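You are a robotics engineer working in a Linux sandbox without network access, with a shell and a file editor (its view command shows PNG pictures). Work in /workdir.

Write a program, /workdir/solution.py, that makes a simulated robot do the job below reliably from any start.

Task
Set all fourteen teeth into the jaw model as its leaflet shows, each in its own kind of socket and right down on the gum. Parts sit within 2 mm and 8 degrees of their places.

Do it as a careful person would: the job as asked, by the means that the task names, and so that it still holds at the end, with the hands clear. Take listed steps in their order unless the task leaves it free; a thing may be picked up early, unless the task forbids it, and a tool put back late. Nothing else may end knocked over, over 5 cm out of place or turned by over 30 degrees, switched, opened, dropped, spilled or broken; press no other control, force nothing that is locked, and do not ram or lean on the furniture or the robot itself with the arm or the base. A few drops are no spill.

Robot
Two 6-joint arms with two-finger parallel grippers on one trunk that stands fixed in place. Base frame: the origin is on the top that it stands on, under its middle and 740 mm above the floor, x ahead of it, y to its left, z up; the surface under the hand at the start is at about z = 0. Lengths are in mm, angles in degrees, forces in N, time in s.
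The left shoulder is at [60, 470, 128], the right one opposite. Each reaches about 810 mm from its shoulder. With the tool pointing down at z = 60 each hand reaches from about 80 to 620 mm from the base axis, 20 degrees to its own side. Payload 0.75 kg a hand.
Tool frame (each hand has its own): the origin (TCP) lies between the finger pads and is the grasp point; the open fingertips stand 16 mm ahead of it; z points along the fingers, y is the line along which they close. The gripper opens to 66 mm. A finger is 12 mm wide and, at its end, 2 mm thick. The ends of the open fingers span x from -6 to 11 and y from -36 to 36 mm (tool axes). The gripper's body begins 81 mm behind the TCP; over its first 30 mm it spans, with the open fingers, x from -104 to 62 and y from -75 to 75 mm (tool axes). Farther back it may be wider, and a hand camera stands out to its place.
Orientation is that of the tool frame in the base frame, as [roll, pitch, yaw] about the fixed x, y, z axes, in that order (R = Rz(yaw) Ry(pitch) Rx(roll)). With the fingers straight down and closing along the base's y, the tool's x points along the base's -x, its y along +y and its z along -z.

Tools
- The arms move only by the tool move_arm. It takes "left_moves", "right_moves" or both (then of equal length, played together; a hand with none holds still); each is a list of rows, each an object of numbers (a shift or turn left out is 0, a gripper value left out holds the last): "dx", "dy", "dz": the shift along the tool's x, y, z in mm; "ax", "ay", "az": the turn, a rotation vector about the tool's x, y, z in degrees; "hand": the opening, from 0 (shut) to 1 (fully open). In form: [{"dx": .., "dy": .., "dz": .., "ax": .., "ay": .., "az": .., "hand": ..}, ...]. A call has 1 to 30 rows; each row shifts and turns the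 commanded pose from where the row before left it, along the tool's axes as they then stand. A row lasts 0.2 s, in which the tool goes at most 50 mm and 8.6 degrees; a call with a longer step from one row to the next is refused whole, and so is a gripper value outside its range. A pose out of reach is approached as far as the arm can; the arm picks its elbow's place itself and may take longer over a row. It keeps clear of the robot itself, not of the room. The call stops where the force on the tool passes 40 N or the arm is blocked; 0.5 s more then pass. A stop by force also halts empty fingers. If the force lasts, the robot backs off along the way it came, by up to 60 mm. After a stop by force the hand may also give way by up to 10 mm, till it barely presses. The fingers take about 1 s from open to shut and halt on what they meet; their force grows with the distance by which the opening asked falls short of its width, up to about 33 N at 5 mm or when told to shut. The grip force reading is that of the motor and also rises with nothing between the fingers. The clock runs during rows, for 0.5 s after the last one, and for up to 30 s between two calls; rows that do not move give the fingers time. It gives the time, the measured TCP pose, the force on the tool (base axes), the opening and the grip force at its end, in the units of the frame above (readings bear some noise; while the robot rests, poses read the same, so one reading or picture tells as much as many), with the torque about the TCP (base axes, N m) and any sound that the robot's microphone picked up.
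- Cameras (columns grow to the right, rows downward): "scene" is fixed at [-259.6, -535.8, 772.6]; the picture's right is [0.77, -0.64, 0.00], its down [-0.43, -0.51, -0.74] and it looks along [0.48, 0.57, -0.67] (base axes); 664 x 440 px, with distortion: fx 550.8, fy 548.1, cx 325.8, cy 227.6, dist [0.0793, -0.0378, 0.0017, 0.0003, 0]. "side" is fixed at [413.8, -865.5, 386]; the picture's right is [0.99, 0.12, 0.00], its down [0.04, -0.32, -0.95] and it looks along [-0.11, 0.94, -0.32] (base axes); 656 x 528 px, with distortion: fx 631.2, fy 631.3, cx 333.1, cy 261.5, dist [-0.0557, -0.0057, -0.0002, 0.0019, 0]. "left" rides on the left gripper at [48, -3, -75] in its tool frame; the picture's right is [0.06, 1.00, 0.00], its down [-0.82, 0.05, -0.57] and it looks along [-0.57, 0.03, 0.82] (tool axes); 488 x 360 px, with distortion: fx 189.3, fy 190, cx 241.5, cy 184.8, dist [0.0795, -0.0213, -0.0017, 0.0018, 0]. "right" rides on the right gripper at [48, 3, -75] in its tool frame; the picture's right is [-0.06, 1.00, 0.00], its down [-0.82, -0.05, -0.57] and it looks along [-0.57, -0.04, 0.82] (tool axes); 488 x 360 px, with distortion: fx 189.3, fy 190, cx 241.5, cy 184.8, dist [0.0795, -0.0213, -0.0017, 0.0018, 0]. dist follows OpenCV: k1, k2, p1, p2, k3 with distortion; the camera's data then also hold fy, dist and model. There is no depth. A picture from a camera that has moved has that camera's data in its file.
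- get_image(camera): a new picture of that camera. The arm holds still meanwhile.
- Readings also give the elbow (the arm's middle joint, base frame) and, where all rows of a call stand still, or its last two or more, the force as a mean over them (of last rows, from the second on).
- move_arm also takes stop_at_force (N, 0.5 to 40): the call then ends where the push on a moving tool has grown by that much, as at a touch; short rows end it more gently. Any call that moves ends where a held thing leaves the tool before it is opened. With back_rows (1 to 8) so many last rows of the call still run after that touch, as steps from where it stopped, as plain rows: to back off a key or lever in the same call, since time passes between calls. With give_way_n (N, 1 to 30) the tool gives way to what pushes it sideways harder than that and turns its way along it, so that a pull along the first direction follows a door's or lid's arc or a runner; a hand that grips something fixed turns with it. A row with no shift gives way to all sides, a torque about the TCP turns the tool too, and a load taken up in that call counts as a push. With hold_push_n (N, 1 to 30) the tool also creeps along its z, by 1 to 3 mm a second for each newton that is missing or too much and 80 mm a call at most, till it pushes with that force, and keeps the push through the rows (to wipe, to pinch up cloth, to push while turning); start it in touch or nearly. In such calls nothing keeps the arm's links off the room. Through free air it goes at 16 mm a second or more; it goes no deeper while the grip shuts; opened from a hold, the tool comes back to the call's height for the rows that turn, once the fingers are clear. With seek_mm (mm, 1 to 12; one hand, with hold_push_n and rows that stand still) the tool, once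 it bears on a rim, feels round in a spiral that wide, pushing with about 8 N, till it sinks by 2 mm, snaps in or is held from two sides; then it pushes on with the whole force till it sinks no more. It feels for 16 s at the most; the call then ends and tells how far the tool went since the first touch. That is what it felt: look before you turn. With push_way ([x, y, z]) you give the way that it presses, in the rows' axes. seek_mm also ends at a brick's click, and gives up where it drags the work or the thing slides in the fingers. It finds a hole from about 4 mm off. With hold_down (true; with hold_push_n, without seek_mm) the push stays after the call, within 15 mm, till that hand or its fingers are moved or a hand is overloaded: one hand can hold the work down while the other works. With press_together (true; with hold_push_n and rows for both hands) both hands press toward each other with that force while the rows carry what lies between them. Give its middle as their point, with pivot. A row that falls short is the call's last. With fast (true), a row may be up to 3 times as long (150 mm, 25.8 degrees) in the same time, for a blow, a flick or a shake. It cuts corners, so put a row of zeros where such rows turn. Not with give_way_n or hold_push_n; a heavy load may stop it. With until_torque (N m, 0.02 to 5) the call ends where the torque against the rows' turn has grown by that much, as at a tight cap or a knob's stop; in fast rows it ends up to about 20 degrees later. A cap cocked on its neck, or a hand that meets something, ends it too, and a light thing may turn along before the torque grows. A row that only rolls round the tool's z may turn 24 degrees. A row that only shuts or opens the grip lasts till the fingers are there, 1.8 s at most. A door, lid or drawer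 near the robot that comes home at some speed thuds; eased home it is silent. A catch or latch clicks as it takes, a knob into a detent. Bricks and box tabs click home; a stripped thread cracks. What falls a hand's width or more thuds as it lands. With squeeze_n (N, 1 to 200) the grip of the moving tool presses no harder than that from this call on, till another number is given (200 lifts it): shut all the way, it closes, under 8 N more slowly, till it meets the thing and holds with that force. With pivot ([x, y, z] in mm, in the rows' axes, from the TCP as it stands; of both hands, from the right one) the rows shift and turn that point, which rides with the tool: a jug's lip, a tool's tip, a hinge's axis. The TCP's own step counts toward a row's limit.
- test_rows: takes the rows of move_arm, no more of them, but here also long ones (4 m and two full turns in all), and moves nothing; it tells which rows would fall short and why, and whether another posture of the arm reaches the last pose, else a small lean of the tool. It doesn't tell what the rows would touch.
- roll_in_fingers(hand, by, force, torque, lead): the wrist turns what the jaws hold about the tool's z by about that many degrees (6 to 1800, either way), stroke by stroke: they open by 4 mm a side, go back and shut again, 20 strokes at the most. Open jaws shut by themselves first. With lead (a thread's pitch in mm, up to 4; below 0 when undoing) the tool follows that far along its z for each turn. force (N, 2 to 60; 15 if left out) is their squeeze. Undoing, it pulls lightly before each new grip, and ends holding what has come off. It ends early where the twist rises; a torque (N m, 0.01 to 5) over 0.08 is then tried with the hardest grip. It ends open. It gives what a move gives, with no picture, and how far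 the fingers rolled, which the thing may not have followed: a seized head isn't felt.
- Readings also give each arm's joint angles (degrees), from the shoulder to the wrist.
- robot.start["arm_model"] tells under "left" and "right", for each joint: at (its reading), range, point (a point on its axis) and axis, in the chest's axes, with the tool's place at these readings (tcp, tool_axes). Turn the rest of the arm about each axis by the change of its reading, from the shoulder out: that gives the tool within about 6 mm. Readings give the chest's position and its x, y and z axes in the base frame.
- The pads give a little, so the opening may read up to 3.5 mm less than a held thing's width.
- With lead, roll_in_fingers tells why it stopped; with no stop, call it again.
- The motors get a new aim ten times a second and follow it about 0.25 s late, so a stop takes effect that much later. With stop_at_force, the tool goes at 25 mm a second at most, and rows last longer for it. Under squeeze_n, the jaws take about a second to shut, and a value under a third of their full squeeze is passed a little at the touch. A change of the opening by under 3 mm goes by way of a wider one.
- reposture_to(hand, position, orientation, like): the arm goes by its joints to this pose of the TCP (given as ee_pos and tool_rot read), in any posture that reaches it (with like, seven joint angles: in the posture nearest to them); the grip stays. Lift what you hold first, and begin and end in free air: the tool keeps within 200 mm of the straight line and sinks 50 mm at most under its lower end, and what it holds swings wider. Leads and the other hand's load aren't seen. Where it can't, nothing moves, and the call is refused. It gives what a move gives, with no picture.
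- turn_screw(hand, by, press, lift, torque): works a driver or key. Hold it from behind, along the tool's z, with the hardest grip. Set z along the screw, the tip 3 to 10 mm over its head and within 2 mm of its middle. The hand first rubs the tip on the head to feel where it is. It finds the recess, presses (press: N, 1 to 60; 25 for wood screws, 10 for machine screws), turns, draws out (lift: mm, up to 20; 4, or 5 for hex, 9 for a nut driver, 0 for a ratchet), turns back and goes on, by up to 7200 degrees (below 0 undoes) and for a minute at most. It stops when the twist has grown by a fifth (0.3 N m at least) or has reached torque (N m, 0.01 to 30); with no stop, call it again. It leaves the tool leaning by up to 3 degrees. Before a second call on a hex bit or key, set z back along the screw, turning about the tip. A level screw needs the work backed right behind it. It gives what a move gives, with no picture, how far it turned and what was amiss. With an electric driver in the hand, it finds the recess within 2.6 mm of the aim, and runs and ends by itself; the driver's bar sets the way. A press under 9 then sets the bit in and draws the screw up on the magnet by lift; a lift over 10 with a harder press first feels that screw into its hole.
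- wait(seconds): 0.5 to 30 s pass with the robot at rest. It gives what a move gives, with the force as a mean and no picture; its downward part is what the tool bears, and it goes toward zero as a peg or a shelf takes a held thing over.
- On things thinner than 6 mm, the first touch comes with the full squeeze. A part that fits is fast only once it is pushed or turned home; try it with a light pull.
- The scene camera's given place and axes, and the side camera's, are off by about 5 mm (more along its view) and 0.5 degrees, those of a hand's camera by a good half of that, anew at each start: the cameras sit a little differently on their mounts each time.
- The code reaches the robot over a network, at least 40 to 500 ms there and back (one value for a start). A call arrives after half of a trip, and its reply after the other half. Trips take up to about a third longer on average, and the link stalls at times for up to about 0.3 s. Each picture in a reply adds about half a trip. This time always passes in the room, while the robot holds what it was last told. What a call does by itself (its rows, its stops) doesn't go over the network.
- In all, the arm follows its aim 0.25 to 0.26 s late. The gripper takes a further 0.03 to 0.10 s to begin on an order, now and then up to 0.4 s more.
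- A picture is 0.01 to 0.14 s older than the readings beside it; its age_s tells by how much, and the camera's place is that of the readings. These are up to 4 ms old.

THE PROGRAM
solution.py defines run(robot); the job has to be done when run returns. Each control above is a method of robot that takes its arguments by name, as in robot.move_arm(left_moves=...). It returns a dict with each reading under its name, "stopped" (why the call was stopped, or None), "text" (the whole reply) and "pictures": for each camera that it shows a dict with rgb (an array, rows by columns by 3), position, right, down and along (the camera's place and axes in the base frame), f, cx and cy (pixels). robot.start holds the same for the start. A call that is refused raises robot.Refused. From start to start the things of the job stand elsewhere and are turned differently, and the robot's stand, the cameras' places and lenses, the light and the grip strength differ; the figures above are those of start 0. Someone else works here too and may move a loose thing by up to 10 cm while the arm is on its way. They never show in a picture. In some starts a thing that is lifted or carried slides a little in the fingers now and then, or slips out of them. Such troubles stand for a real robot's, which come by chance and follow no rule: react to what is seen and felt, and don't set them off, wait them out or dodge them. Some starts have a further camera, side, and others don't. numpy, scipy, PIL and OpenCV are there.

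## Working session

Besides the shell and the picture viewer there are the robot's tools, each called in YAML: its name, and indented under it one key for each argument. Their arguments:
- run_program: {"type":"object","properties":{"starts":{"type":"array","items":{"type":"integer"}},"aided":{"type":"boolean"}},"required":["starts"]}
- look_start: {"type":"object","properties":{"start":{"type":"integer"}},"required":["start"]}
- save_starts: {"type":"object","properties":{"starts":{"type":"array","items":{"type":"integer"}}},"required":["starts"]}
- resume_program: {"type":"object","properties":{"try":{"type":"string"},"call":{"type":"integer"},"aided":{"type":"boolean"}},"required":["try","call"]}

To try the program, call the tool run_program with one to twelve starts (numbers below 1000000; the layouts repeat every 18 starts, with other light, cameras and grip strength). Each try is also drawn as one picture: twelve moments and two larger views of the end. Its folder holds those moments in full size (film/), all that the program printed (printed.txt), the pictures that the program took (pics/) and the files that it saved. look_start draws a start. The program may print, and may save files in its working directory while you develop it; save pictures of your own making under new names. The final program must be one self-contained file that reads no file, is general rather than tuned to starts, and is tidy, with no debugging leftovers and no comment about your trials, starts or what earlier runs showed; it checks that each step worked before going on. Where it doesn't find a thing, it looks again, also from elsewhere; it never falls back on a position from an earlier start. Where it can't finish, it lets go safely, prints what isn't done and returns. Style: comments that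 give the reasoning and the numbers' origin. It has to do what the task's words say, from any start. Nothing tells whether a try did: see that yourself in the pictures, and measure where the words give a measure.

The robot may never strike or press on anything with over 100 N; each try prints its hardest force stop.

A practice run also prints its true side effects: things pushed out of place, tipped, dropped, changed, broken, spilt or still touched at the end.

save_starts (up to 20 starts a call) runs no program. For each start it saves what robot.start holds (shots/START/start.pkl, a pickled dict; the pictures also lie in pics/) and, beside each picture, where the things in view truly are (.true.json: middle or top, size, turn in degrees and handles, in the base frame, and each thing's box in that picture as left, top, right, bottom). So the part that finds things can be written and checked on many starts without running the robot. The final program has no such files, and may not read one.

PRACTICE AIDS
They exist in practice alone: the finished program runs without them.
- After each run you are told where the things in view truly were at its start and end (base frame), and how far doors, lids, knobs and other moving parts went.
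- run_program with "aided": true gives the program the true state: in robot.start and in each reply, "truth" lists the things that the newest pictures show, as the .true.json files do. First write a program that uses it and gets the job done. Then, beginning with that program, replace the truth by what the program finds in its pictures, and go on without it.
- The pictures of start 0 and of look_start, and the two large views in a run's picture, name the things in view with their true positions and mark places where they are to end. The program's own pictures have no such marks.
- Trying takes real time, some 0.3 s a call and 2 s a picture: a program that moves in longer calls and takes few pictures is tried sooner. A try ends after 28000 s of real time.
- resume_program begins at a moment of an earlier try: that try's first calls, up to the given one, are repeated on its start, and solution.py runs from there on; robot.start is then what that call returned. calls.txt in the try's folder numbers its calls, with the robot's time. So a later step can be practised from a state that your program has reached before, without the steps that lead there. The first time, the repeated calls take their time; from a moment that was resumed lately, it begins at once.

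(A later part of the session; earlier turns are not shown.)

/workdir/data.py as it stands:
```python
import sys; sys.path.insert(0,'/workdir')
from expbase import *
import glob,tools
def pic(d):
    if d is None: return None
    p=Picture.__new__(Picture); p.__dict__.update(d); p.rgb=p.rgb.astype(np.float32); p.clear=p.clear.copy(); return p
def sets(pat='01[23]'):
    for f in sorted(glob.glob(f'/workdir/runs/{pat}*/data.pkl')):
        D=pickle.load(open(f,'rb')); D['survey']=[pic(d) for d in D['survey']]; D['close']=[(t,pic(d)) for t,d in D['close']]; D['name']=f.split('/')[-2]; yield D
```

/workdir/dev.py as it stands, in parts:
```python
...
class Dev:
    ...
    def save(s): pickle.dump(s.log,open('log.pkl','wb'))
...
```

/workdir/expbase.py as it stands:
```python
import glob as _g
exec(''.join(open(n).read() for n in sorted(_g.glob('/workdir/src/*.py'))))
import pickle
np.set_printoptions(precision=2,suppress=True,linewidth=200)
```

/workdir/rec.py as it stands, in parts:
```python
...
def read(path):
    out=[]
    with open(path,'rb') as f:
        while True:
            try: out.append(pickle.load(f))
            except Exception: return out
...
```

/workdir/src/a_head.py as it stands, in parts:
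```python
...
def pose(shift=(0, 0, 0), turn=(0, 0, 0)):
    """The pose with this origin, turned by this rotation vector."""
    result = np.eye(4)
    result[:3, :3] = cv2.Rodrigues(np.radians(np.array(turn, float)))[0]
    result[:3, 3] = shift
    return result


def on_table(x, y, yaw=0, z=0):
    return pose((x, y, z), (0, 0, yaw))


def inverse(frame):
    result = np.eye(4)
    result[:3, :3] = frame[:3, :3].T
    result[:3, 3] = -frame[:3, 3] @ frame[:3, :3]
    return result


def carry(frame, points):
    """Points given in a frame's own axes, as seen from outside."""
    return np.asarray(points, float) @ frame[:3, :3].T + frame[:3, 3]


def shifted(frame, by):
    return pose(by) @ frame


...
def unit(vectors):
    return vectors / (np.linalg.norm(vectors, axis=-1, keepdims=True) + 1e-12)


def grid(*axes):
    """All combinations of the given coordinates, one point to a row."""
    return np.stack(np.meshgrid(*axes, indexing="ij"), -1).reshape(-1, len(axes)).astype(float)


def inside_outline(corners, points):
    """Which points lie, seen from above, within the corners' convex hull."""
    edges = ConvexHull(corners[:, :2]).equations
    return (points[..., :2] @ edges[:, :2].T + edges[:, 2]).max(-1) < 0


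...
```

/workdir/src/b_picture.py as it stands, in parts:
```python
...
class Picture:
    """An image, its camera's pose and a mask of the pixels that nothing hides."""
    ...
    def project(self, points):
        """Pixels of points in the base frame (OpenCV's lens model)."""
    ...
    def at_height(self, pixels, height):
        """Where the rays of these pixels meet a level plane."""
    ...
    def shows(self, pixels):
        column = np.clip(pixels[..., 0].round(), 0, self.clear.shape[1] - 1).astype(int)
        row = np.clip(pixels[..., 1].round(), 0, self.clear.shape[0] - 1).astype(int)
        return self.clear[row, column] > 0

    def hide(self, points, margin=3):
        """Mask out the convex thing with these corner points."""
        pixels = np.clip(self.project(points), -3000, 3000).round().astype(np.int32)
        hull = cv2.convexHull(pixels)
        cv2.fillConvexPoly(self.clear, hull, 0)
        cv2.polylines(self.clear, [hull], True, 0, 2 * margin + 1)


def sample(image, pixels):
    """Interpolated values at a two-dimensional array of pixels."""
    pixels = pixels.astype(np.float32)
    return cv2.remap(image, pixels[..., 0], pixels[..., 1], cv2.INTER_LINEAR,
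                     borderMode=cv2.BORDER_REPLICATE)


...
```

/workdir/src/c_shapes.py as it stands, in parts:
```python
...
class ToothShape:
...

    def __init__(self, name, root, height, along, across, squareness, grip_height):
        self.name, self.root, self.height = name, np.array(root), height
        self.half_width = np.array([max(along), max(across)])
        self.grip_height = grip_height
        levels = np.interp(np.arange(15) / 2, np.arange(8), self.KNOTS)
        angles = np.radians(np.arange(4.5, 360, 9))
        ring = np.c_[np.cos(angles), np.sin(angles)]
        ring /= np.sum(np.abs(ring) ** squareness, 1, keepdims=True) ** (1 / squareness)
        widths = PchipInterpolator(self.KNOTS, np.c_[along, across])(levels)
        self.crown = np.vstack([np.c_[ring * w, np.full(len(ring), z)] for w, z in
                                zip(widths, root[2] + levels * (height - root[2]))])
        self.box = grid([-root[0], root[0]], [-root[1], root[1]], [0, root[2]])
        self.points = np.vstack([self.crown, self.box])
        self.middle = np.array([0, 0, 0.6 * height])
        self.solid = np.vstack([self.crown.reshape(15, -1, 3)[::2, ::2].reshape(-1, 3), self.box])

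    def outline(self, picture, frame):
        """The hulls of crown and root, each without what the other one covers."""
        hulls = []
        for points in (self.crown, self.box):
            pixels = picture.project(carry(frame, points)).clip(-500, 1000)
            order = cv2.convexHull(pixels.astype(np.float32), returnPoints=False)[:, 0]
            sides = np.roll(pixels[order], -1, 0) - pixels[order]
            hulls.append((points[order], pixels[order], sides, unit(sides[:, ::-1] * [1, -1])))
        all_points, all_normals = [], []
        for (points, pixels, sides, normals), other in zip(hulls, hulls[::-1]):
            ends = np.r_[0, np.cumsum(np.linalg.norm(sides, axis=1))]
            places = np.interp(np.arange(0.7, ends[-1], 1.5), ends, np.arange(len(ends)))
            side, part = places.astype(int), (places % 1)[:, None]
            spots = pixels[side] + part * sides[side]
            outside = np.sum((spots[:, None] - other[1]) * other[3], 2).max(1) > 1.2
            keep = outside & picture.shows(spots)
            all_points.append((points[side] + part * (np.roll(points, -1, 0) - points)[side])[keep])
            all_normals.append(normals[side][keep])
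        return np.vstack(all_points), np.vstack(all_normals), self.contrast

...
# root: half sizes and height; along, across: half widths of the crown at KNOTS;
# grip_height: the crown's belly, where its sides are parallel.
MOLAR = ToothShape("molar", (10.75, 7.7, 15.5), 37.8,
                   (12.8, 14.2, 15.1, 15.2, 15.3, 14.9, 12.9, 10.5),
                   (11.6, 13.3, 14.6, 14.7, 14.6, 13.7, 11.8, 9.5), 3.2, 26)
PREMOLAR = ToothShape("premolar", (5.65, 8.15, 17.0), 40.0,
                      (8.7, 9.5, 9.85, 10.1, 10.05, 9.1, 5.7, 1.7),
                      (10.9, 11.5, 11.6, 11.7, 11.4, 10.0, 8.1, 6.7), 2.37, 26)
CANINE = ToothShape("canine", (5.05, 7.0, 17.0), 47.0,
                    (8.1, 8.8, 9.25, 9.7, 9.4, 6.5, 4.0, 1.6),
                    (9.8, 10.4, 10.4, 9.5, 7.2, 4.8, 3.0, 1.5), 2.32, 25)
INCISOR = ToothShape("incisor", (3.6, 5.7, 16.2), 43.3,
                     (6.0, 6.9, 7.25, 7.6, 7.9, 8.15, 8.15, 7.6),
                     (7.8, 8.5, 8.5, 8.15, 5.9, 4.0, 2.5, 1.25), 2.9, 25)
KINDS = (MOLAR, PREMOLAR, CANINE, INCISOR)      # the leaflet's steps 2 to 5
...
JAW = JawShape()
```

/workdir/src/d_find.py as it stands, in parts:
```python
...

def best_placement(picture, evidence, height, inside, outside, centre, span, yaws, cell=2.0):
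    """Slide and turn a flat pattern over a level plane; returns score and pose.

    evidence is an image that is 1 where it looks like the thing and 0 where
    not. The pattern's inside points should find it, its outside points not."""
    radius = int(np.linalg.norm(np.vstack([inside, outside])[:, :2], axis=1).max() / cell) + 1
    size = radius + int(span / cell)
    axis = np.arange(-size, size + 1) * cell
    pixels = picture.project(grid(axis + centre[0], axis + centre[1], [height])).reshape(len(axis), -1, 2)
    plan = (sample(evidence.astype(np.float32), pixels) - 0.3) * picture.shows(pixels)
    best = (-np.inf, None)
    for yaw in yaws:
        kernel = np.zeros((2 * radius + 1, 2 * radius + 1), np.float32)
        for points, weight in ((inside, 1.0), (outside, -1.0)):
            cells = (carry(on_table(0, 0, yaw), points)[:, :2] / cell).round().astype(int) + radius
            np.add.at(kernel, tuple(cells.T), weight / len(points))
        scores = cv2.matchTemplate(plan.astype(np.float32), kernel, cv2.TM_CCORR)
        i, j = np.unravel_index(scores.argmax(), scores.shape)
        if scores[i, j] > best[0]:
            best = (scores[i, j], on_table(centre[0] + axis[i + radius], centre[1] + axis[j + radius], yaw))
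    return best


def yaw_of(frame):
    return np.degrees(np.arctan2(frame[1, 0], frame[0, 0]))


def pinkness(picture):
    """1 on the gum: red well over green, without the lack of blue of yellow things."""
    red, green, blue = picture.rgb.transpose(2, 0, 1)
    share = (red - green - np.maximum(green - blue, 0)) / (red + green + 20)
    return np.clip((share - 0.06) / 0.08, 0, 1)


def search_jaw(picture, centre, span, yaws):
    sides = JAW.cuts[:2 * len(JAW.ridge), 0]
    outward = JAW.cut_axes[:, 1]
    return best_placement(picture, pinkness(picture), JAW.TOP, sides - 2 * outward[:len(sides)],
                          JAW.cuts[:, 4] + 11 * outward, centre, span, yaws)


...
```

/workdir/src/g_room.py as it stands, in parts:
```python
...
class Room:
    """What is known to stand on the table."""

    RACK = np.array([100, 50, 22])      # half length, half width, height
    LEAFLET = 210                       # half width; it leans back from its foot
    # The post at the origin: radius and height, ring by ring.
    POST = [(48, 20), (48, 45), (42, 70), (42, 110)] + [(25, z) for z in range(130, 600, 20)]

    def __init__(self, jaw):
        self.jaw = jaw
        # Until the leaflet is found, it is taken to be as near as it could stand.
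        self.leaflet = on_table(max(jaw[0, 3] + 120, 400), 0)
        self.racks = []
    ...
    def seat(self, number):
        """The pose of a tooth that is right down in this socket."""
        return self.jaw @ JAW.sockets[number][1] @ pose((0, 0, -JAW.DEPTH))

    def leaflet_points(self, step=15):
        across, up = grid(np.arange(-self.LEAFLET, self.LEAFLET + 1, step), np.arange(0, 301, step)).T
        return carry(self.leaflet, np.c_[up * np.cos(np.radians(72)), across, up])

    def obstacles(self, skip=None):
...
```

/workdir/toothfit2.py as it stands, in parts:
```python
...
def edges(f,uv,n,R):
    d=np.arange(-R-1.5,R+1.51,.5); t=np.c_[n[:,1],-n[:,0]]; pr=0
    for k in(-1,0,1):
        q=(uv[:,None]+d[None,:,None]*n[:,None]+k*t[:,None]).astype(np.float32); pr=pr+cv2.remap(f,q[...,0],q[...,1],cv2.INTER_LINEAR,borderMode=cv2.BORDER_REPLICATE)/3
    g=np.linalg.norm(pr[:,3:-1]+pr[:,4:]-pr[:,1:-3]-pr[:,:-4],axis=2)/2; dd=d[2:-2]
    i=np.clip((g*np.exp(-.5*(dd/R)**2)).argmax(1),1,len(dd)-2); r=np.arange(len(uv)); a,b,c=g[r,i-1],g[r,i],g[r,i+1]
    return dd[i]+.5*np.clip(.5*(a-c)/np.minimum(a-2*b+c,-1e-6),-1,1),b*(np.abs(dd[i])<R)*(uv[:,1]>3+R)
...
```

View /workdir/v/a.png

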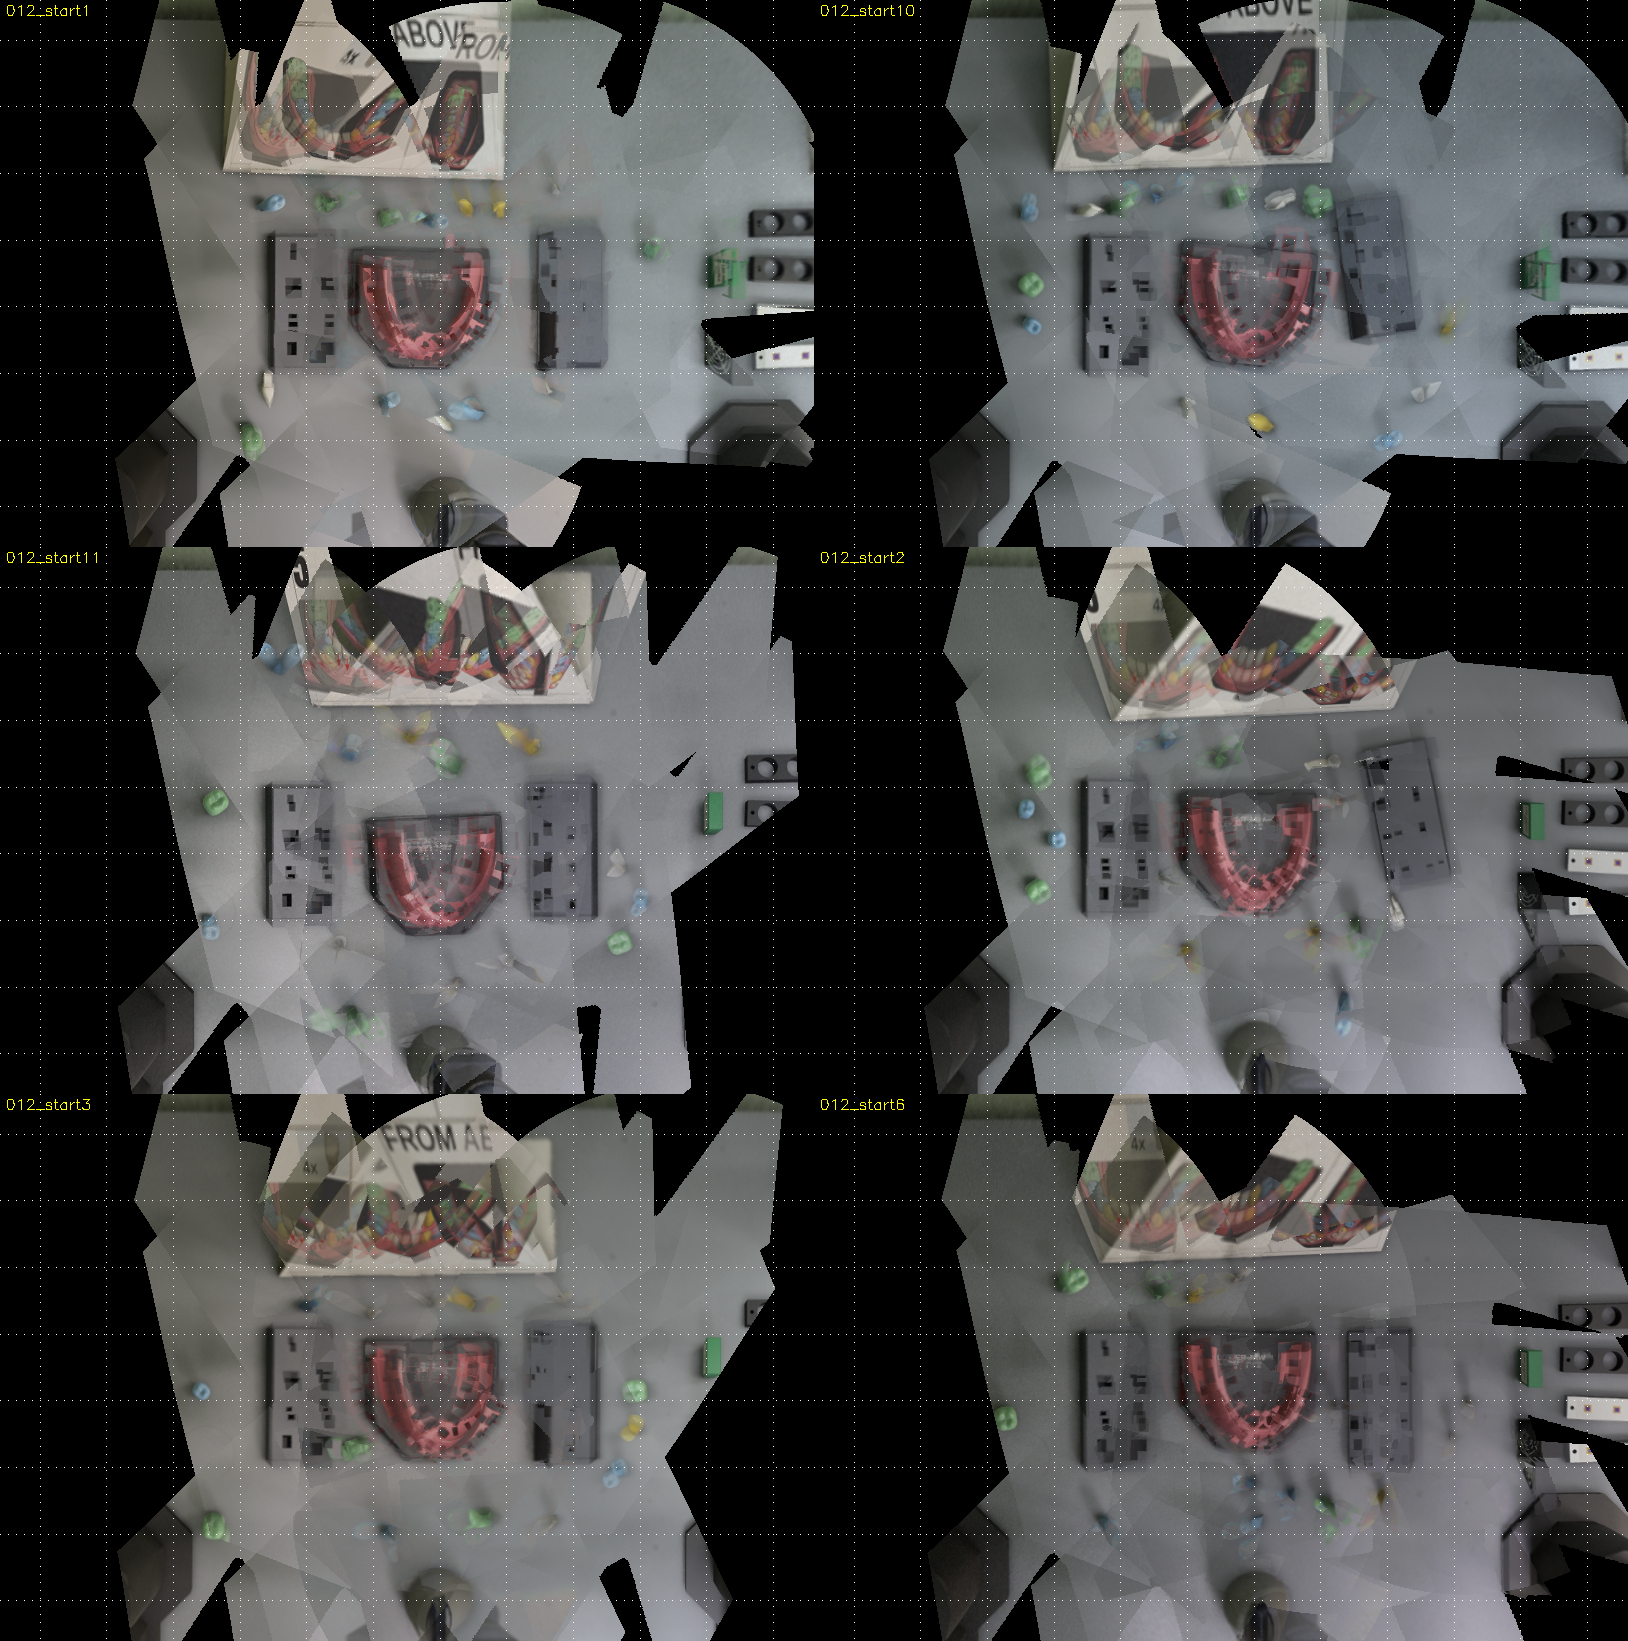

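```bash
cd /workdir; cat > t3.py <<'E'
from data import *
K={k.name:k for k in KINDS}
def norm(p):
    u=grid(np.arange(0,488,6),np.arange(0,360,6)); P=p.at_height(u,0); ok=p.shows(u)&(P[:,0]>40)&(P[:,0]<490)&(np.abs(P[:,1])<390)
    L=np.log(cv2.GaussianBlur(p.rgb,(0,0),.8)+8); F=np.dstack([L[...,0]-L[...,1],L[...,2]-L[...,1],L[...,1]])
    v=F[u[ok,1].astype(int),u[ok,0].astype(int)]
    return F-np.median(v,0)
im=np.full((900,1800,3),255,np.uint8); col={'molar':(0,160,0),'premolar':(0,0,255),'canine':(230,180,0),'incisor':(255,0,0),'bg':(150,150,150)}
pts=[]
for D in sets():
    for p in D['survey']+[p for t,p in D['close'] if p]:
        F=norm(p); q=Picture.__new__(Picture); q.__dict__.update(p.__dict__); q.clear=p.clear.copy()
        for t in D['truth']:
            if not t['name'].endswith('tooth'): continue
            k=K[t['name'].split()[0]]; c=np.array(t['centre'],float); q.hide(c+grid([-30,30],[-30,30],[-22,35]))
            if t['tilt'] or np.linalg.norm(c-p.camera[:3,3])>360 or not p.shows(p.project(c)): continue
            fs=[Fit(p,k,on_table(c[0]+x,c[1]+y,t['yaw']),(8,8,1,.5,.5,3),(6,4,3,2,2)) for x,y in((0,0),(6,0),(-6,0),(0,6),(0,-6))]; f=max(fs,key=lambda f:f.share)
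            if f.share<.7: continue
            for u in p.project(carry(f.pose,grid([-3,3],[-3,3],[27]))).round().astype(int): 
                if p.shows(u): pts.append((k.name,F[u[1],u[0]]))
        u=grid(np.arange(0,488,14),np.arange(0,360,14)); P=p.at_height(u,0); ok=q.shows(u)&(P[:,0]>40)&(P[:,0]<470)&(np.abs(P[:,1])<370)
        pts=[('bg',v) for v in F[u[ok,1].astype(int),u[ok,0].astype(int)]]+pts
for n,v in pts:
    cv2.circle(im,(int(400+v[0]*600),int(300-v[1]*500)),1,col[n],-1); cv2.circle(im,(int(1350+(v[0]*.5-v[1])*900),int(400-v[2]*400)),1,col[n],-1)
im[300,:900]=0; im[:,400]=0; im[400,900:]=0; im[:,1350]=0
tools.save('a',im)
for n in col:
    V=np.array([v for m,v in pts if m==n]); print(n,len(V),np.percentile(V,[2,10,50,90,98],axis=0).T)
E
python3 t3.py
```

```text
molar 382 [[-0.3  -0.27 -0.21 -0.16 -0.13]
 [-0.33 -0.3  -0.24 -0.18 -0.14]
 [ 0.06  0.16  0.34  0.5   0.56]]
premolar 395 [[-0.27 -0.24 -0.2  -0.15 -0.13]
 [ 0.06  0.08  0.11  0.14  0.15]
 [-0.21 -0.01  0.24  0.4   0.49]]
canine 264 [[ 0.08  0.09  0.12  0.15  0.16]
 [-0.83 -0.8  -0.73 -0.65 -0.61]
 [-0.1   0.01  0.25  0.46  0.51]]
incisor 447 [[-0.01  0.01  0.02  0.04  0.06]
 [-0.17 -0.14 -0.08 -0.04 -0.02]
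 [-0.11  0.07  0.33  0.54  0.63]]
bg 32395 [[-0.03 -0.01  0.    0.3   0.58]
 [-0.05 -0.02  0.    0.03  0.05]
 [-1.2  -0.55 -0.01  0.19  0.32]]
```

View /workdir/v/a.png

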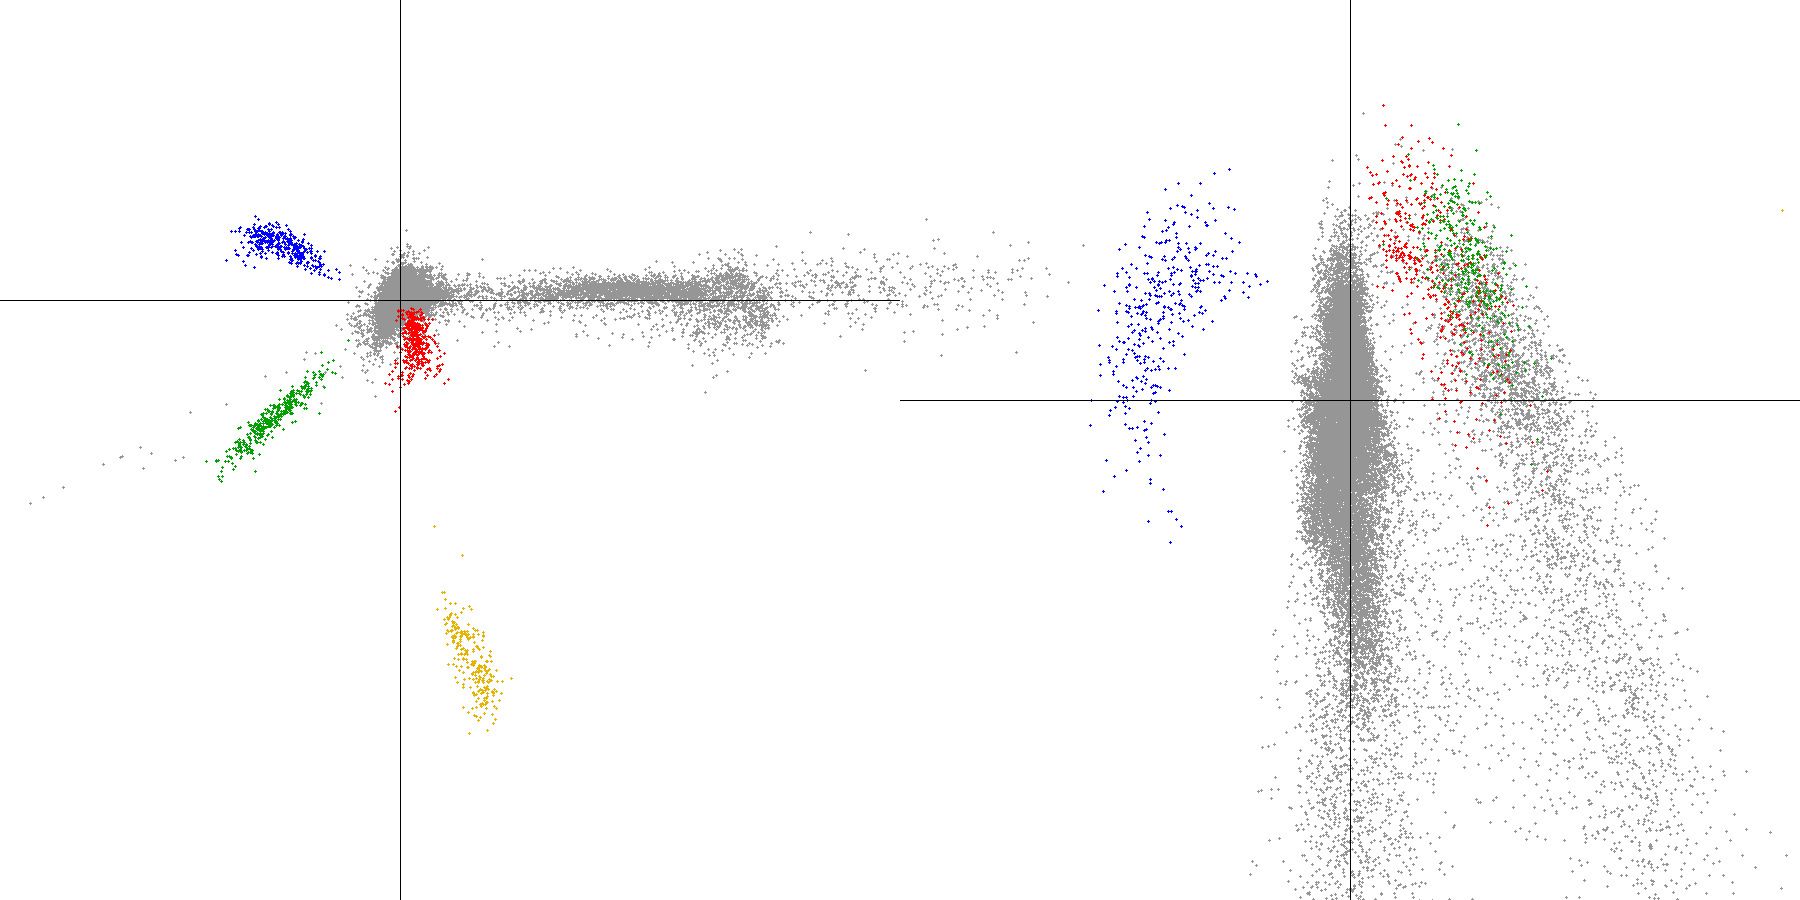

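```bash
cd /workdir; python3 - <<'E'
s=open('src/c_shapes.py').read()
s=s.replace('''    def __init__(self, name, root, height, along, across, squareness, grip_height):
        self.name, self.root, self.height = name, np.array(root), height
''','''    def __init__(self, name, root, height, along, across, squareness, grip_height, tint):
        self.name, self.root, self.height = name, np.array(root), height
        self.tint = np.array(tint)
''')
s=s.replace('''# grip_height: the crown's belly, where its sides are parallel.
''','''# grip_height: the crown's belly, where its sides are parallel;
# tint: log(red / green) and log(blue / green), less those of the table.
''')
s=s.replace("9.5), 3.2, 26)","9.5), 3.2, 26, (-0.21, -0.24))").replace("6.7), 2.37, 26)","6.7), 2.37, 26, (-0.2, 0.11))").replace("1.5), 2.32, 25)","1.5), 2.32, 25, (0.12, -0.73))").replace("1.25), 2.9, 25)","1.25), 2.9, 25, (0.025, -0.12))")
s=s.replace('''        self.middle = np.array([0, 0, 0.6 * height])
''','''        self.belly = np.array([0, 0, grip_height])
''')
s=s.replace('''    def outline(self, picture, frame):
        """The hulls of crown''','''    def resting(self, yaw, tilt, side):
        """The tooth on the table with its belly over the origin, tipped toward its x or y."""
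        frame = on_table(0, 0, yaw) @ pose(turn=(0, tilt, 0)) @ on_table(0, 0, side) @ pose(-self.belly)
        return shifted(frame, (0, 0, -carry(frame, self.solid)[:, 2].min()))

    def outline(self, picture, frame):
        """The hulls of crown''')
open('src/c_shapes.py','w').write(s)

s=open('src/d_find.py').read()
a=s.index("def best_placement"); b=s.index("def yaw_of")
s=s[:a]+'''def best_placement(views, height, inside, outside, centre, span, yaws, cell=2.0):
    """Slide and turn a flat pattern over a level plane; returns score and pose.

    A view is a picture with an image that is high where it looks like the
    thing. The pattern's inside points should find that, its outside points not."""
    radius = int(np.linalg.norm(np.vstack([inside, outside])[:, :2], axis=1).max() / cell) + 1
    size = radius + int(span / cell)
    axis = np.arange(-size, size + 1) * cell
    plane = grid(axis + centre[0], axis + centre[1], [height]).reshape(len(axis), -1, 3)
    total, weight = 0, 1e-3
    for picture, evidence in views:
        pixels = picture.project(plane)
        steepness = unit(picture.camera[:3, 3] - plane)[..., 2] ** 4 * picture.shows(pixels)
        total, weight = total + steepness * sample(evidence.astype(np.float32), pixels), weight + steepness
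    plan = (total / weight).astype(np.float32)
    best = (-np.inf, None)
    for yaw in yaws:
        kernel = np.zeros((2 * radius + 1, 2 * radius + 1), np.float32)
        for points, sign in ((inside, 1), (outside, -1)):
            cells = (carry(on_table(0, 0, yaw), points)[:, :2] / cell).round().astype(int) + radius
            np.add.at(kernel, tuple(cells.T), sign / len(points))
        scores = cv2.matchTemplate(plan, kernel, cv2.TM_CCORR)
        i, j = np.unravel_index(scores.argmax(), scores.shape)
        if scores[i, j] > best[0]:
            best = (scores[i, j], on_table(centre[0] + axis[i + radius], centre[1] + axis[j + radius], yaw))
    return best


'''+s[b:]
s=s.replace("best_placement(picture, pinkness(picture), JAW.TOP, sides - 2 * outward[:len(sides)],\n","best_placement([(picture, pinkness(picture) - 0.3)], JAW.TOP, sides - 2 * outward[:len(sides)],\n")
s+='''def tints(picture):
    """log(red / green), log(blue / green) and log(green), each less the table's.

    That takes out the camera's colour cast. The table is what most of the
    picture shows, apart from the gum."""
    logs = np.log(cv2.GaussianBlur(picture.rgb, (0, 0), 0.8) + 8)
    values = logs - logs[..., 1:2] * [1, 0, 1]
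    values = values[..., [0, 2, 1]].astype(np.float32)
    pixels = grid(np.arange(0, values.shape[1], 6), np.arange(0, values.shape[0], 6)).astype(int)
    places = picture.at_height(pixels, 0)
    some = values[pixels[:, 1], pixels[:, 0]]
    table = picture.shows(pixels) & np.all(np.abs(places[:, :2] - [260, 0]) < [230, 420], 1) & (some[:, 0] < 0.2)
    return values - np.median(some[table] if table.sum() > 50 else some, 0)


def find_leaflet(pictures):
    """The middle of its foot: a white margin with the grey table in front."""
    along = np.linspace(-Room.LEAFLET, Room.LEAFLET, 60)
    ends = grid([5, 10], [-Room.LEAFLET - 15, Room.LEAFLET + 15], [0])
    views = [(p, np.clip(tints(p) @ [0, -2, 1], -0.1, 0.4)) for p in pictures]
    return best_placement(views, 0, grid([3, 6, 9], along, [0]),
                          np.vstack([grid([-3, -9], along, [0]), ends]), (500, 0), 220, np.arange(-24, 25, 2), 3)


def find_racks(pictures, jaw):
    """Two rectangles that are darker than the table round them."""
    def ring(margin):
        x, y = Room.RACK[:2] + margin
        return np.vstack([grid(np.linspace(-x, x, 40), [-y, y], [0]), grid([-x, x], np.linspace(-y, y, 20), [0])])

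    views = [(p, np.clip(-tints(p)[..., 2], -0.2, 0.5)) for p in pictures]
    racks, taken = [], carry(jaw, JAW.CORNERS)
    for _ in range(2):
        for picture in pictures:
            picture.hide(taken)
        score, rack = best_placement(views, Room.RACK[2], np.vstack([ring(-3), ring(-15)]), ring(12),
                                     (300, 0), 280, np.arange(0, 180, 3), 3)
        racks.append((score, rack))
        taken = carry(rack, ring(0) + [0, 0, Room.RACK[2]])
    return racks


class Tooth:
    def __init__(self, kind, frame, quality=1.0):
        self.kind, self.pose, self.quality = kind, frame, quality
        self.failures = 0

    @property
    def place(self):
        return carry(self.pose, self.kind.belly)


def colour_masks(picture):
    """For each kind, the pixels of its hue that have at least half its tint."""
    values = tints(picture)
    masks = {}
    for kind in KINDS:
        hue = unit(kind.tint)
        along, aside = values[..., :2] @ hue, values[..., :2] @ [hue[1], -hue[0]]
        strength = along / np.linalg.norm(kind.tint)
        if kind is INCISOR:
            # Ivory is pale, and paler where it is bright; a canine's blurred rim looks like it.
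            strength += values[..., 2] + 0.1
            strength[cv2.dilate(masks[CANINE], np.ones((7, 7))) > 0] = 0
        masks[kind] = ((strength > 0.45) & (np.abs(aside) < 0.04 + 0.25 * along)).astype(np.uint8)
    return {kind: cv2.morphologyEx(mask * picture.clear, cv2.MORPH_OPEN, np.ones((3, 3)))
            for kind, mask in masks.items()}


def silhouette(picture, kind, frame, corner, size):
    """The tooth's shape in a cut-out of the picture."""
    pixels = ((picture.project(carry(frame, kind.solid)) - corner).clip(-500, 1000) * 8).astype(np.int32)
    canvas = np.zeros(size, np.uint8)
    for part in (pixels[:-8], pixels[-8:]):
        cv2.fillConvexPoly(canvas, cv2.convexHull(part), 1, shift=3)
    return canvas


# How a tooth can rest, as yaw, tilt and the side it tips to: on its root, on
# its crown, on root and crown, on the crown's side, or propped up.
ATTITUDES = np.vstack([grid(np.arange(0, 180, 22.5), [0, 180], [0]),
                       grid(np.arange(0, 360, 30), [50, 73, 90], [0, 90])])
RESTING = {kind: [kind.resting(*attitude) for attitude in ATTITUDES] for kind in KINDS}


def identify(picture, kind, blob, room):
    """The pose that best explains a patch of a tooth's colour.

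    Every way to rest, on every surface there, is first judged by its overlap
    with the patch; the most promising ones are then fitted to the edges."""
    left, top, width, height = cv2.boundingRect(blob)
    corner = np.maximum(np.array([left, top]) - 15, 0)
    window = np.s_[corner[1]:top + height + 15, corner[0]:left + width + 15]
    patch, clear = blob[window], picture.clear[window]
    centre = np.argwhere(patch).mean(0)[::-1] + corner

    def overlap(frame):
        shape = silhouette(picture, kind, frame, corner, patch.shape) & clear
        return np.count_nonzero(shape & patch) / np.count_nonzero(shape | patch)

    guesses = []
    for level in room.LEVELS:
        if level not in room.levels_near(picture.at_height(centre, level + 15)[0]):
            continue
        middles = np.array([carry(frame, kind.belly - [0, 0, 3]) for frame in RESTING[kind]])
        ray = picture.at_height(centre, 0)[0] - picture.camera[:3, 3]
        for frame, middle, (_, tilt, _) in zip(RESTING[kind], middles, ATTITUDES):
            there = picture.camera[:3, 3] + ray * (level + middle[2] - picture.camera[2, 3]) / ray[2]
            guess = shifted(frame, there - middle)
            guesses.append((overlap(guess), tilt, level, guess))
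    guesses.sort(key=lambda guess: -guess[0])
    if not guesses or guesses[0][0] < 0.45:
        return None
    found = []
    for _, tilt, level, guess in [g for g in guesses if g[1] == 0][:4] + [g for g in guesses if g[1]][:6]:
        spread = (5, 5, 1.5, 1, 1, 12) if tilt == 0 else (5, 5, 2, 8, 8, 12)
        fit = Fit(picture, kind, guess, spread, (5, 4, 3, 2, 2), pivot=pose(carry(guess, kind.belly)))
        # In doubt the plainer explanation wins: upright, and on the table.
        odd = 0.03 * (tilt > 0) + 0.03 * (tilt in (50, 180)) + 0.03 * (level > 0)
        found.append(Tooth(kind, fit.pose, (fit.share + overlap(fit.pose)) / 2 - odd))
    return max(found, key=lambda tooth: tooth.quality)


def find_teeth(picture, room, near=None, span=1000):
    """The loose teeth in a picture, or those within span of a point."""
    picture.hide(room.leaflet_points(150), 0)
    room.hide_seated(picture)
    teeth = []
    for kind, mask in colour_masks(picture).items():
        count, labels, stats, centres = cv2.connectedComponentsWithStats(mask)
        for label in range(1, count):
            place = picture.at_height(centres[label], 20)[0]
            ray = picture.camera[:3, 3] - place
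            # A tooth shows 200 to 1100 square mm; pixels off the lens's axis cover less.
            depth = -ray @ picture.camera[:3, 2]
            area = stats[label, cv2.CC_STAT_AREA] * (depth / picture.focal[0]) ** 2 * depth / np.linalg.norm(ray)
            if (60 < area < 2500 and unit(ray)[2] > 0.5 and room.on_table(place)
                    and (near is None or np.linalg.norm((place - near)[:2]) < span)):
                teeth.append(identify(picture, kind, (labels == label).astype(np.uint8), room))
    return [tooth for tooth in teeth if tooth and tooth.quality > 0.5]


'''
open('src/d_find.py','w').write(s)

s=open('src/g_room.py').read()
s=s.replace('''    def leaflet_points(self, step=15):
        across, up = grid(np.arange(-self.LEAFLET, self.LEAFLET + 1, step), np.arange(0, 301, step)).T
        return carry(self.leaflet, np.c_[up * np.cos(np.radians(72)), across, up])
''','''    def hide_seated(self, picture):
        for number in self.filled:
            picture.hide(carry(self.seat(number), JAW.sockets[number][0].solid[:-8]), 2)

    def on_table(self, place):
        return -40 < place[0] < self.leaflet[0, 3] + 220 and abs(place[1]) < 520

    def levels_near(self, place):
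        """The heights of the surfaces that a tooth there could rest on."""
        local = carry(inverse(self.jaw), place)
        levels = [] if inside_outline(0.85 * JAW.CORNERS, local) else [0]
        if inside_outline(1.1 * JAW.CORNERS, local):
            levels.append(JAW.PLATE)
        if np.linalg.norm((JAW.ridge - local)[:, :2], axis=1).min() < 22:
            levels.append(JAW.TOP)
        for rack in self.racks:
            beyond = (np.abs(carry(inverse(rack), place)) - self.RACK)[:2].max()
            if beyond < 8:
                levels = [level for level in levels if beyond > -12] + [self.RACK[2]]
        return levels

    def leaflet_points(self, step=15):
        across, up = grid(np.arange(-self.LEAFLET, self.LEAFLET + 1, step), np.arange(0, 301, step)).T
        return carry(self.leaflet, np.c_[up * np.cos(np.radians(72)), across, up])
''').replace("np.arange(-self.LEAFLET, self.LEAFLET + 1, step)","np.linspace(-self.LEAFLET, self.LEAFLET, 420 // step + 1)").replace('''    LEAFLET = 210 ''','''    LEVELS = (0, JAW.PLATE, RACK[2], JAW.TOP)
    LEAFLET = 210 ''')
open('src/g_room.py','w').write(s)
E
cat > t4.py <<'E'
from data import *
import time,copy
ims=[]
for D in sets():
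    t0=time.time(); R=Room(D['jaw']); s,R.leaflet=find_leaflet(D['survey']); t1=time.time()
    ps=copy.deepcopy(D['survey'])
    for p in ps: p.hide(R.leaflet_points(150),0)
    rs=find_racks(ps,D['jaw']); R.racks=[r for _,r in rs]; t2=time.time()
    print(D['name'],'leaflet',round(s,2),R.leaflet[:2,3],round(yaw_of(R.leaflet)),[(round(float(s),2),r[:2,3],round(yaw_of(r))) for s,r in rs],[(t['centre'],t['yaw']) for t in D['truth'] if 'rack' in t['name']],round(t1-t0,1),round(t2-t1,1))
    T=[t for t in D['truth'] if t['name'].endswith('tooth')]; hit=[[] for t in T]; false=[]
    for p in D['survey']:
        for th in find_teeth(p,R):
            c=carry(th.pose,(0,0,th.kind.height/2+1)); tilt=np.degrees(np.arccos(th.pose[2,2]))
            d=[np.linalg.norm(c[:2]-t['centre'][:2]) if t['name'].startswith(th.kind.name) else 999 for t in T]; i=np.argmin(d)
            if d[i]<22: hit[i].append(f"{th.quality:.2f}/{d[i]:.0f}"+('!' if abs(tilt-T[i]['tilt'])>20 else ''))
            else: false.append((th.kind.name,c.round(),round(th.quality,2),round(tilt)))
    print('  ',' | '.join(t['name'][0]+' '+' '.join(h) for t,h in zip(T,hit))); print('   false',false,round(time.time()-t2,1))
    D['room']=R
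    pickle.dump((R.leaflet,R.racks),open(f"runs/{D['name']}/room.pkl",'wb'))
E
python3 t4.py
```

```text
012_start1 leaflet 0.38 [497. 114.] -2 [(0.25, array([312., 225.]), 0), (0.21, array([ 300., -189.]), 0)] [([310.0, -190.0, 11.0], -90.0)] 0.2 0.3
   i 0.87/3 0.91/2 0.81/11 | i 0.95/3 | c 0.93/2 0.91/3 0.95/4 | p 0.96/3 0.88/4 0.92/5 | p 0.89/2 0.83/10! 0.94/5 | m 0.96/2 0.96/5 0.88/5 0.95/4 | m 0.76/3 0.97/3 0.90/5 0.89/4 0.97/2 | i 0.83/5 0.76/7 0.94/2 0.84/5 0.87/7 | i 0.83/4 0.75/5 | c 0.94/3 0.94/4 | p 0.96/2 0.94/3 0.83/13! | p 0.89/3 | m 0.92/3 0.92/3 0.93/5 0.92/7 0.79/3 | m 0.92/5 0.93/7
   false [('molar', array([ 343., -401.,   16.]), np.float64(0.51), 57), ('molar', array([ 369., -433.,   12.]), np.float64(0.54), 74), ('incisor', array([ 362., -422.,   10.]), np.float64(0.72), 84), ('molar', array([ 379., -419.,   14.]), np.float64(0.66), 92), ('molar', array([ 350., -417.,   17.]), np.float64(0.52), 83), ('incisor', array([ 356., -412.,    8.]), np.float64(0.61), 90), ('incisor', array([ 298., -479.,   12.]), np.float64(0.85), 69), ('incisor', array([ 348., -411.,   12.]), np.float64(0.65), 100), ('incisor', array([ 296., -491.,    9.]), np.float64(0.73), 98), ('incisor', array([ 725., -148.,   13.]), np.float64(0.55), 79), ('incisor', array([605., 307.,  22.]), np.float64(0.56), 1), ('incisor', array([574., 301.,   9.]), np.float64(0.61), 87), ('incisor', array([665., 316.,  12.]), np.float64(0.56), 78)] 4.7
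012_start10 leaflet 0.37 [509.  87.] 2 [(0.26, array([309., 225.]), 0), (0.2, array([ 351., -174.]), 6)] [([310.0, 210.0, 11.0], -90.0)] 0.2 0.3
   i 0.78/6 0.71/2 0.84/5 0.76/8 | i 0.82/4 0.91/3 | c 0.91/6 0.91/5 0.88/2 0.90/7 | p 0.92/6 | p 0.93/3 0.92/4 | m 0.97/5 0.91/8 | m 0.94/5 | i 0.85/9 0.90/6 | i 0.91/6 | c 0.94/3 | p 0.95/4 0.94/4 | p 0.96/4 0.97/2 0.90/6 0.90/7 0.97/4 | m 0.88/2 0.82/4 0.85/4 0.84/10 | m 0.96/3 0.95/5 0.89/9 0.96/6
   false [('incisor', array([ 358., -417.,   12.]), np.float64(0.74), 73), ('incisor', array([ 369., -408.,   10.]), np.float64(0.53), 77), ('molar', array([ 342., -406.,   22.]), np.float64(0.55), 1), ('incisor', array([ 294., -487.,   18.]), np.float64(0.66), 52), ('incisor', array([ 346., -410.,   12.]), np.float64(0.57), 102), ('incisor', array([350.,  31.,  39.]), np.float64(0.56), 3)] 3.3
012_start11 leaflet 0.39 [524. -18.] 0 [(0.26, array([306., 228.]), 0), (0.22, array([ 303., -189.]), 0)] [([310.0, 210.0, 11.0], -90.0)] 0.2 0.3
   i 0.96/6 0.85/8 | i 0.92/8 0.91/8 0.86/7 | c 0.88/4 0.92/7 0.93/5 0.87/6 | p 0.97/7 0.95/11 | p 0.93/6 0.98/7 | m 0.96/7 0.92/7 0.97/8 0.91/6 | m 0.93/8 0.93/12 0.95/9 0.91/9 | i 0.94/5 0.90/6 | i 0.90/9 0.89/10 0.97/6 | c 0.92/8 0.95/9 0.92/4 0.86/6 0.87/8 0.87/5 | p 0.97/5 0.96/7 | p 0.91/8 0.95/5 0.94/7 0.97/7 | m 0.97/6 | m 0.96/8
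   false [('molar', array([ 360., -407.,   18.]), np.float64(0.57), 91), ('canine', array([ 467., -123.,   11.]), np.float64(0.89), 72), ('incisor', array([ 124., -133.,    8.]), np.float64(0.73), 63)] 3.5
012_start2 leaflet 0.36 [509.   6.] 2 [(0.27, array([315., 228.]), 0), (0.23, array([579., 225.]), 144)] [] 0.2 0.3
   i 0.92/2 0.93/1 | i 0.80/4 0.89/1 0.81/1! 0.85/5 0.79/7 0.65/2 | c 0.90/2 0.96/4 0.90/3 0.92/4 | p 0.96/2 0.96/4 0.88/2 0.95/2 | p 0.94/2 | m 0.92/1 | m 0.93/3 0.92/0 | i 0.95/2 0.94/1 0.90/1 0.74/8 | i 0.92/1 0.72/11! 0.83/4 0.77/7 | c 0.84/2 0.96/1 0.96/2 0.84/21! 0.80/22! | p 0.90/1 0.94/2 0.88/2 | p 0.91/2 | m 0.96/4 0.96/2 0.93/4 0.88/1 0.92/4 | m 0.94/1 0.98/2 0.98/3 0.94/5 0.89/7! 0.86/4
   false [('incisor', array([ 228., -466.,   20.]), np.float64(0.6), 54), ('molar', array([ 362., -406.,   19.]), np.float64(0.52), 0), ('incisor', array([103.,  20.,  12.]), np.float64(0.5), 73), ('incisor', array([ 442., -138.,    8.]), np.float64(0.72), 73)] 4.2
012_start3 leaflet 0.31 [488.  24.] 0 [(0.25, array([312., 228.]), 0), (0.22, array([579., 252.]), 141)] [([310.0, -190.0, 11.0], -90.0)] 0.2 0.3
   i 0.94/1 0.91/3 0.85/7 | i 0.90/5 0.93/7 0.83/1 | c 0.94/4 0.93/6 | p 0.90/2 0.91/1 | p 0.95/2 0.85/5 0.91/2 0.86/1 | m 0.96/7 0.95/1 0.95/5 0.89/5 | m 0.84/8 0.79/3 0.64/3! | i 0.91/3 0.90/9 0.86/10 0.91/4 0.82/5 | i 0.92/8 0.86/3 0.92/2 | c 0.92/11 0.95/7 0.82/14! | p 0.96/3 0.96/6 | p 0.96/3 | m 0.97/5 | m 0.94/4 0.76/8
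   false [('incisor', array([ 46., -31.,  19.]), np.float64(0.59), 51), ('molar', array([ 358., -407.,   18.]), np.float64(0.52), 85), ('incisor', array([437.,  75.,   9.]), np.float64(0.7), 84)] 3.4
012_start6 leaflet 0.38 [515.  30.] 2 [(0.27, array([309., 228.]), 0), (0.19, array([ 324., -186.]), 0)] [([310.0, -190.0, 11.0], -90.0)] 0.2 0.3
   i 0.95/1 0.90/4 0.83/8 0.88/8 | i 0.86/2 0.91/5 | c 0.98/9 0.93/4 0.85/5 0.94/6 | p 0.91/6 0.96/4 0.96/5 | p 0.92/6 0.97/4 0.85/4 0.83/6 0.94/5 | m 0.78/10 0.91/6 | m 0.92/8 | i 0.95/4 0.91/7 0.86/7 | i 0.96/7 0.80/3! 0.81/6! 0.75/5 | c 0.82/21! 0.92/4 0.94/3 0.88/7 0.87/10 0.79/8 | p 0.93/6 0.94/4 0.94/4 0.89/20! 0.87/7 | p 0.97/8 0.84/6 0.86/9 | m 0.92/7 0.98/4 0.96/5 0.92/9 0.91/9 0.79/7 | m 0.87/9 0.94/3 0.92/5 0.93/7 0.95/5
   false [('incisor', array([26., 31., 22.]), np.float64(0.56), 1), ('incisor', array([ 17., -46.,  19.]), np.float64(0.51), 47), ('incisor', array([ 229., -468.,   21.]), np.float64(0.61), 80), ('molar', array([ 361., -403.,   20.]), np.float64(0.51), 0), ('incisor', array([ 212., -402.,   19.]), np.float64(0.51), 44), ('incisor', array([ 546., -189.,    9.]), np.float64(0.81), 88), ('canine', array([ 152., -214.,   11.]), np.float64(0.78), 65), ('incisor', array([365.,  32.,  40.]), np.float64(0.54), 2), ('incisor', array([ 526., -163.,   21.]), np.float64(0.59), 0)] 5.2
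012_start7 leaflet 0.32 [524.  96.] 4 [(0.18, array([321., -90.]), 3), (0.14, array([81., 15.]), 18)] [([310.0, -90.0, 11.0], -90.0)] 0.2 0.3
   i 0.86/11 0.81/11 0.88/10 | i 0.96/7 0.78/7 0.79/11 | c 0.74/16 0.81/17! 0.84/10 | p 0.84/7 0.95/5 0.89/8 0.81/4 | p 0.93/2 | m 0.88/5 0.92/2 | m 0.92/1 0.96/6 0.91/9 0.84/4 0.86/3 0.89/5! | i 0.97/11 0.93/9 0.92/7 0.96/11 | i 0.90/12 0.86/7 0.95/8 | c 0.93/10 0.94/10 0.92/10 | p 0.96/9 0.80/6 | p 0.95/11 0.95/10 0.96/10 | m 0.97/9 0.96/11 0.92/12 0.94/10 | m 0.75/18! 0.81/9!
   false [('molar', array([ 371., -295.,   13.]), np.float64(0.55), 86), ('canine', array([457., -46.,  14.]), np.float64(0.91), 65), ('incisor', array([ 238., -370.,   21.]), np.float64(0.81), 167), ('incisor', array([521., -95.,  20.]), np.float64(0.71), 56), ('molar', array([ 370., -305.,   21.]), np.float64(0.65), 1), ('incisor', array([ 595., -453.,    8.]), np.float64(0.73), 90), ('incisor', array([ 743., -407.,   10.]), np.float64(0.51), 70), ('incisor', array([528., -82.,  10.]), np.float64(0.74), 100), ('molar', array([171.,  70.,  42.]), np.float64(0.83), 1), ('molar', array([169.,  74.,  36.]), np.float64(0.75), 91), ('incisor', array([546., 310.,  13.]), np.float64(0.72), 74), ('incisor', array([435., 192.,  23.]), np.float64(0.53), 0), ('molar', array([175.,  60.,  36.]), np.float64(0.76), 86), ('premolar', array([ 69., 236.,  11.]), np.float64(0.86), 89)] 5.3
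012_start8 leaflet 0.33 [509.  24.] -2 [(0.26, array([315., 225.]), 0), (0.19, array([ 330., -195.]), 24)] [([321.0, -194.0, 11.0], -67.0)] 0.2 0.3
   i 0.94/5 0.91/4 | i 0.88/7 0.89/2 0.80/3 | c 0.82/20! 0.81/3 0.91/3 0.90/4 0.82/3 | p 0.96/6 0.95/3 0.88/14! | p 0.97/5 0.95/6 0.97/3 | m 0.94/3 0.95/2 0.94/4 | m 0.68/3! 0.94/4 0.95/2 0.91/5 | i 0.82/2 0.85/4 0.91/3 0.82/2 0.79/6 0.80/3 | i 0.94/3 | c 0.86/1 0.94/4 0.96/5 0.85/2 0.80/19! | p 0.89/2 0.89/2 0.88/2 0.88/6 | p 0.98/5 0.95/6 0.63/20! 0.81/3 0.89/3 | m 0.84/4 0.92/2 0.96/4 | m 0.91/6 0.91/2
   false [('molar', array([ 367., -405.,   20.]), np.float64(0.56), 0), ('premolar', array([ 218., -154.,   12.]), np.float64(0.82), 75), ('incisor', array([ 221., -334.,    9.]), np.float64(0.76), 106), ('incisor', array([534., 237.,  19.]), np.float64(0.61), 48), ('incisor', array([361.,  40.,  24.]), np.float64(0.54), 110), ('incisor', array([ 479., -174.,    8.]), np.float64(0.77), 106)] 4.3
```

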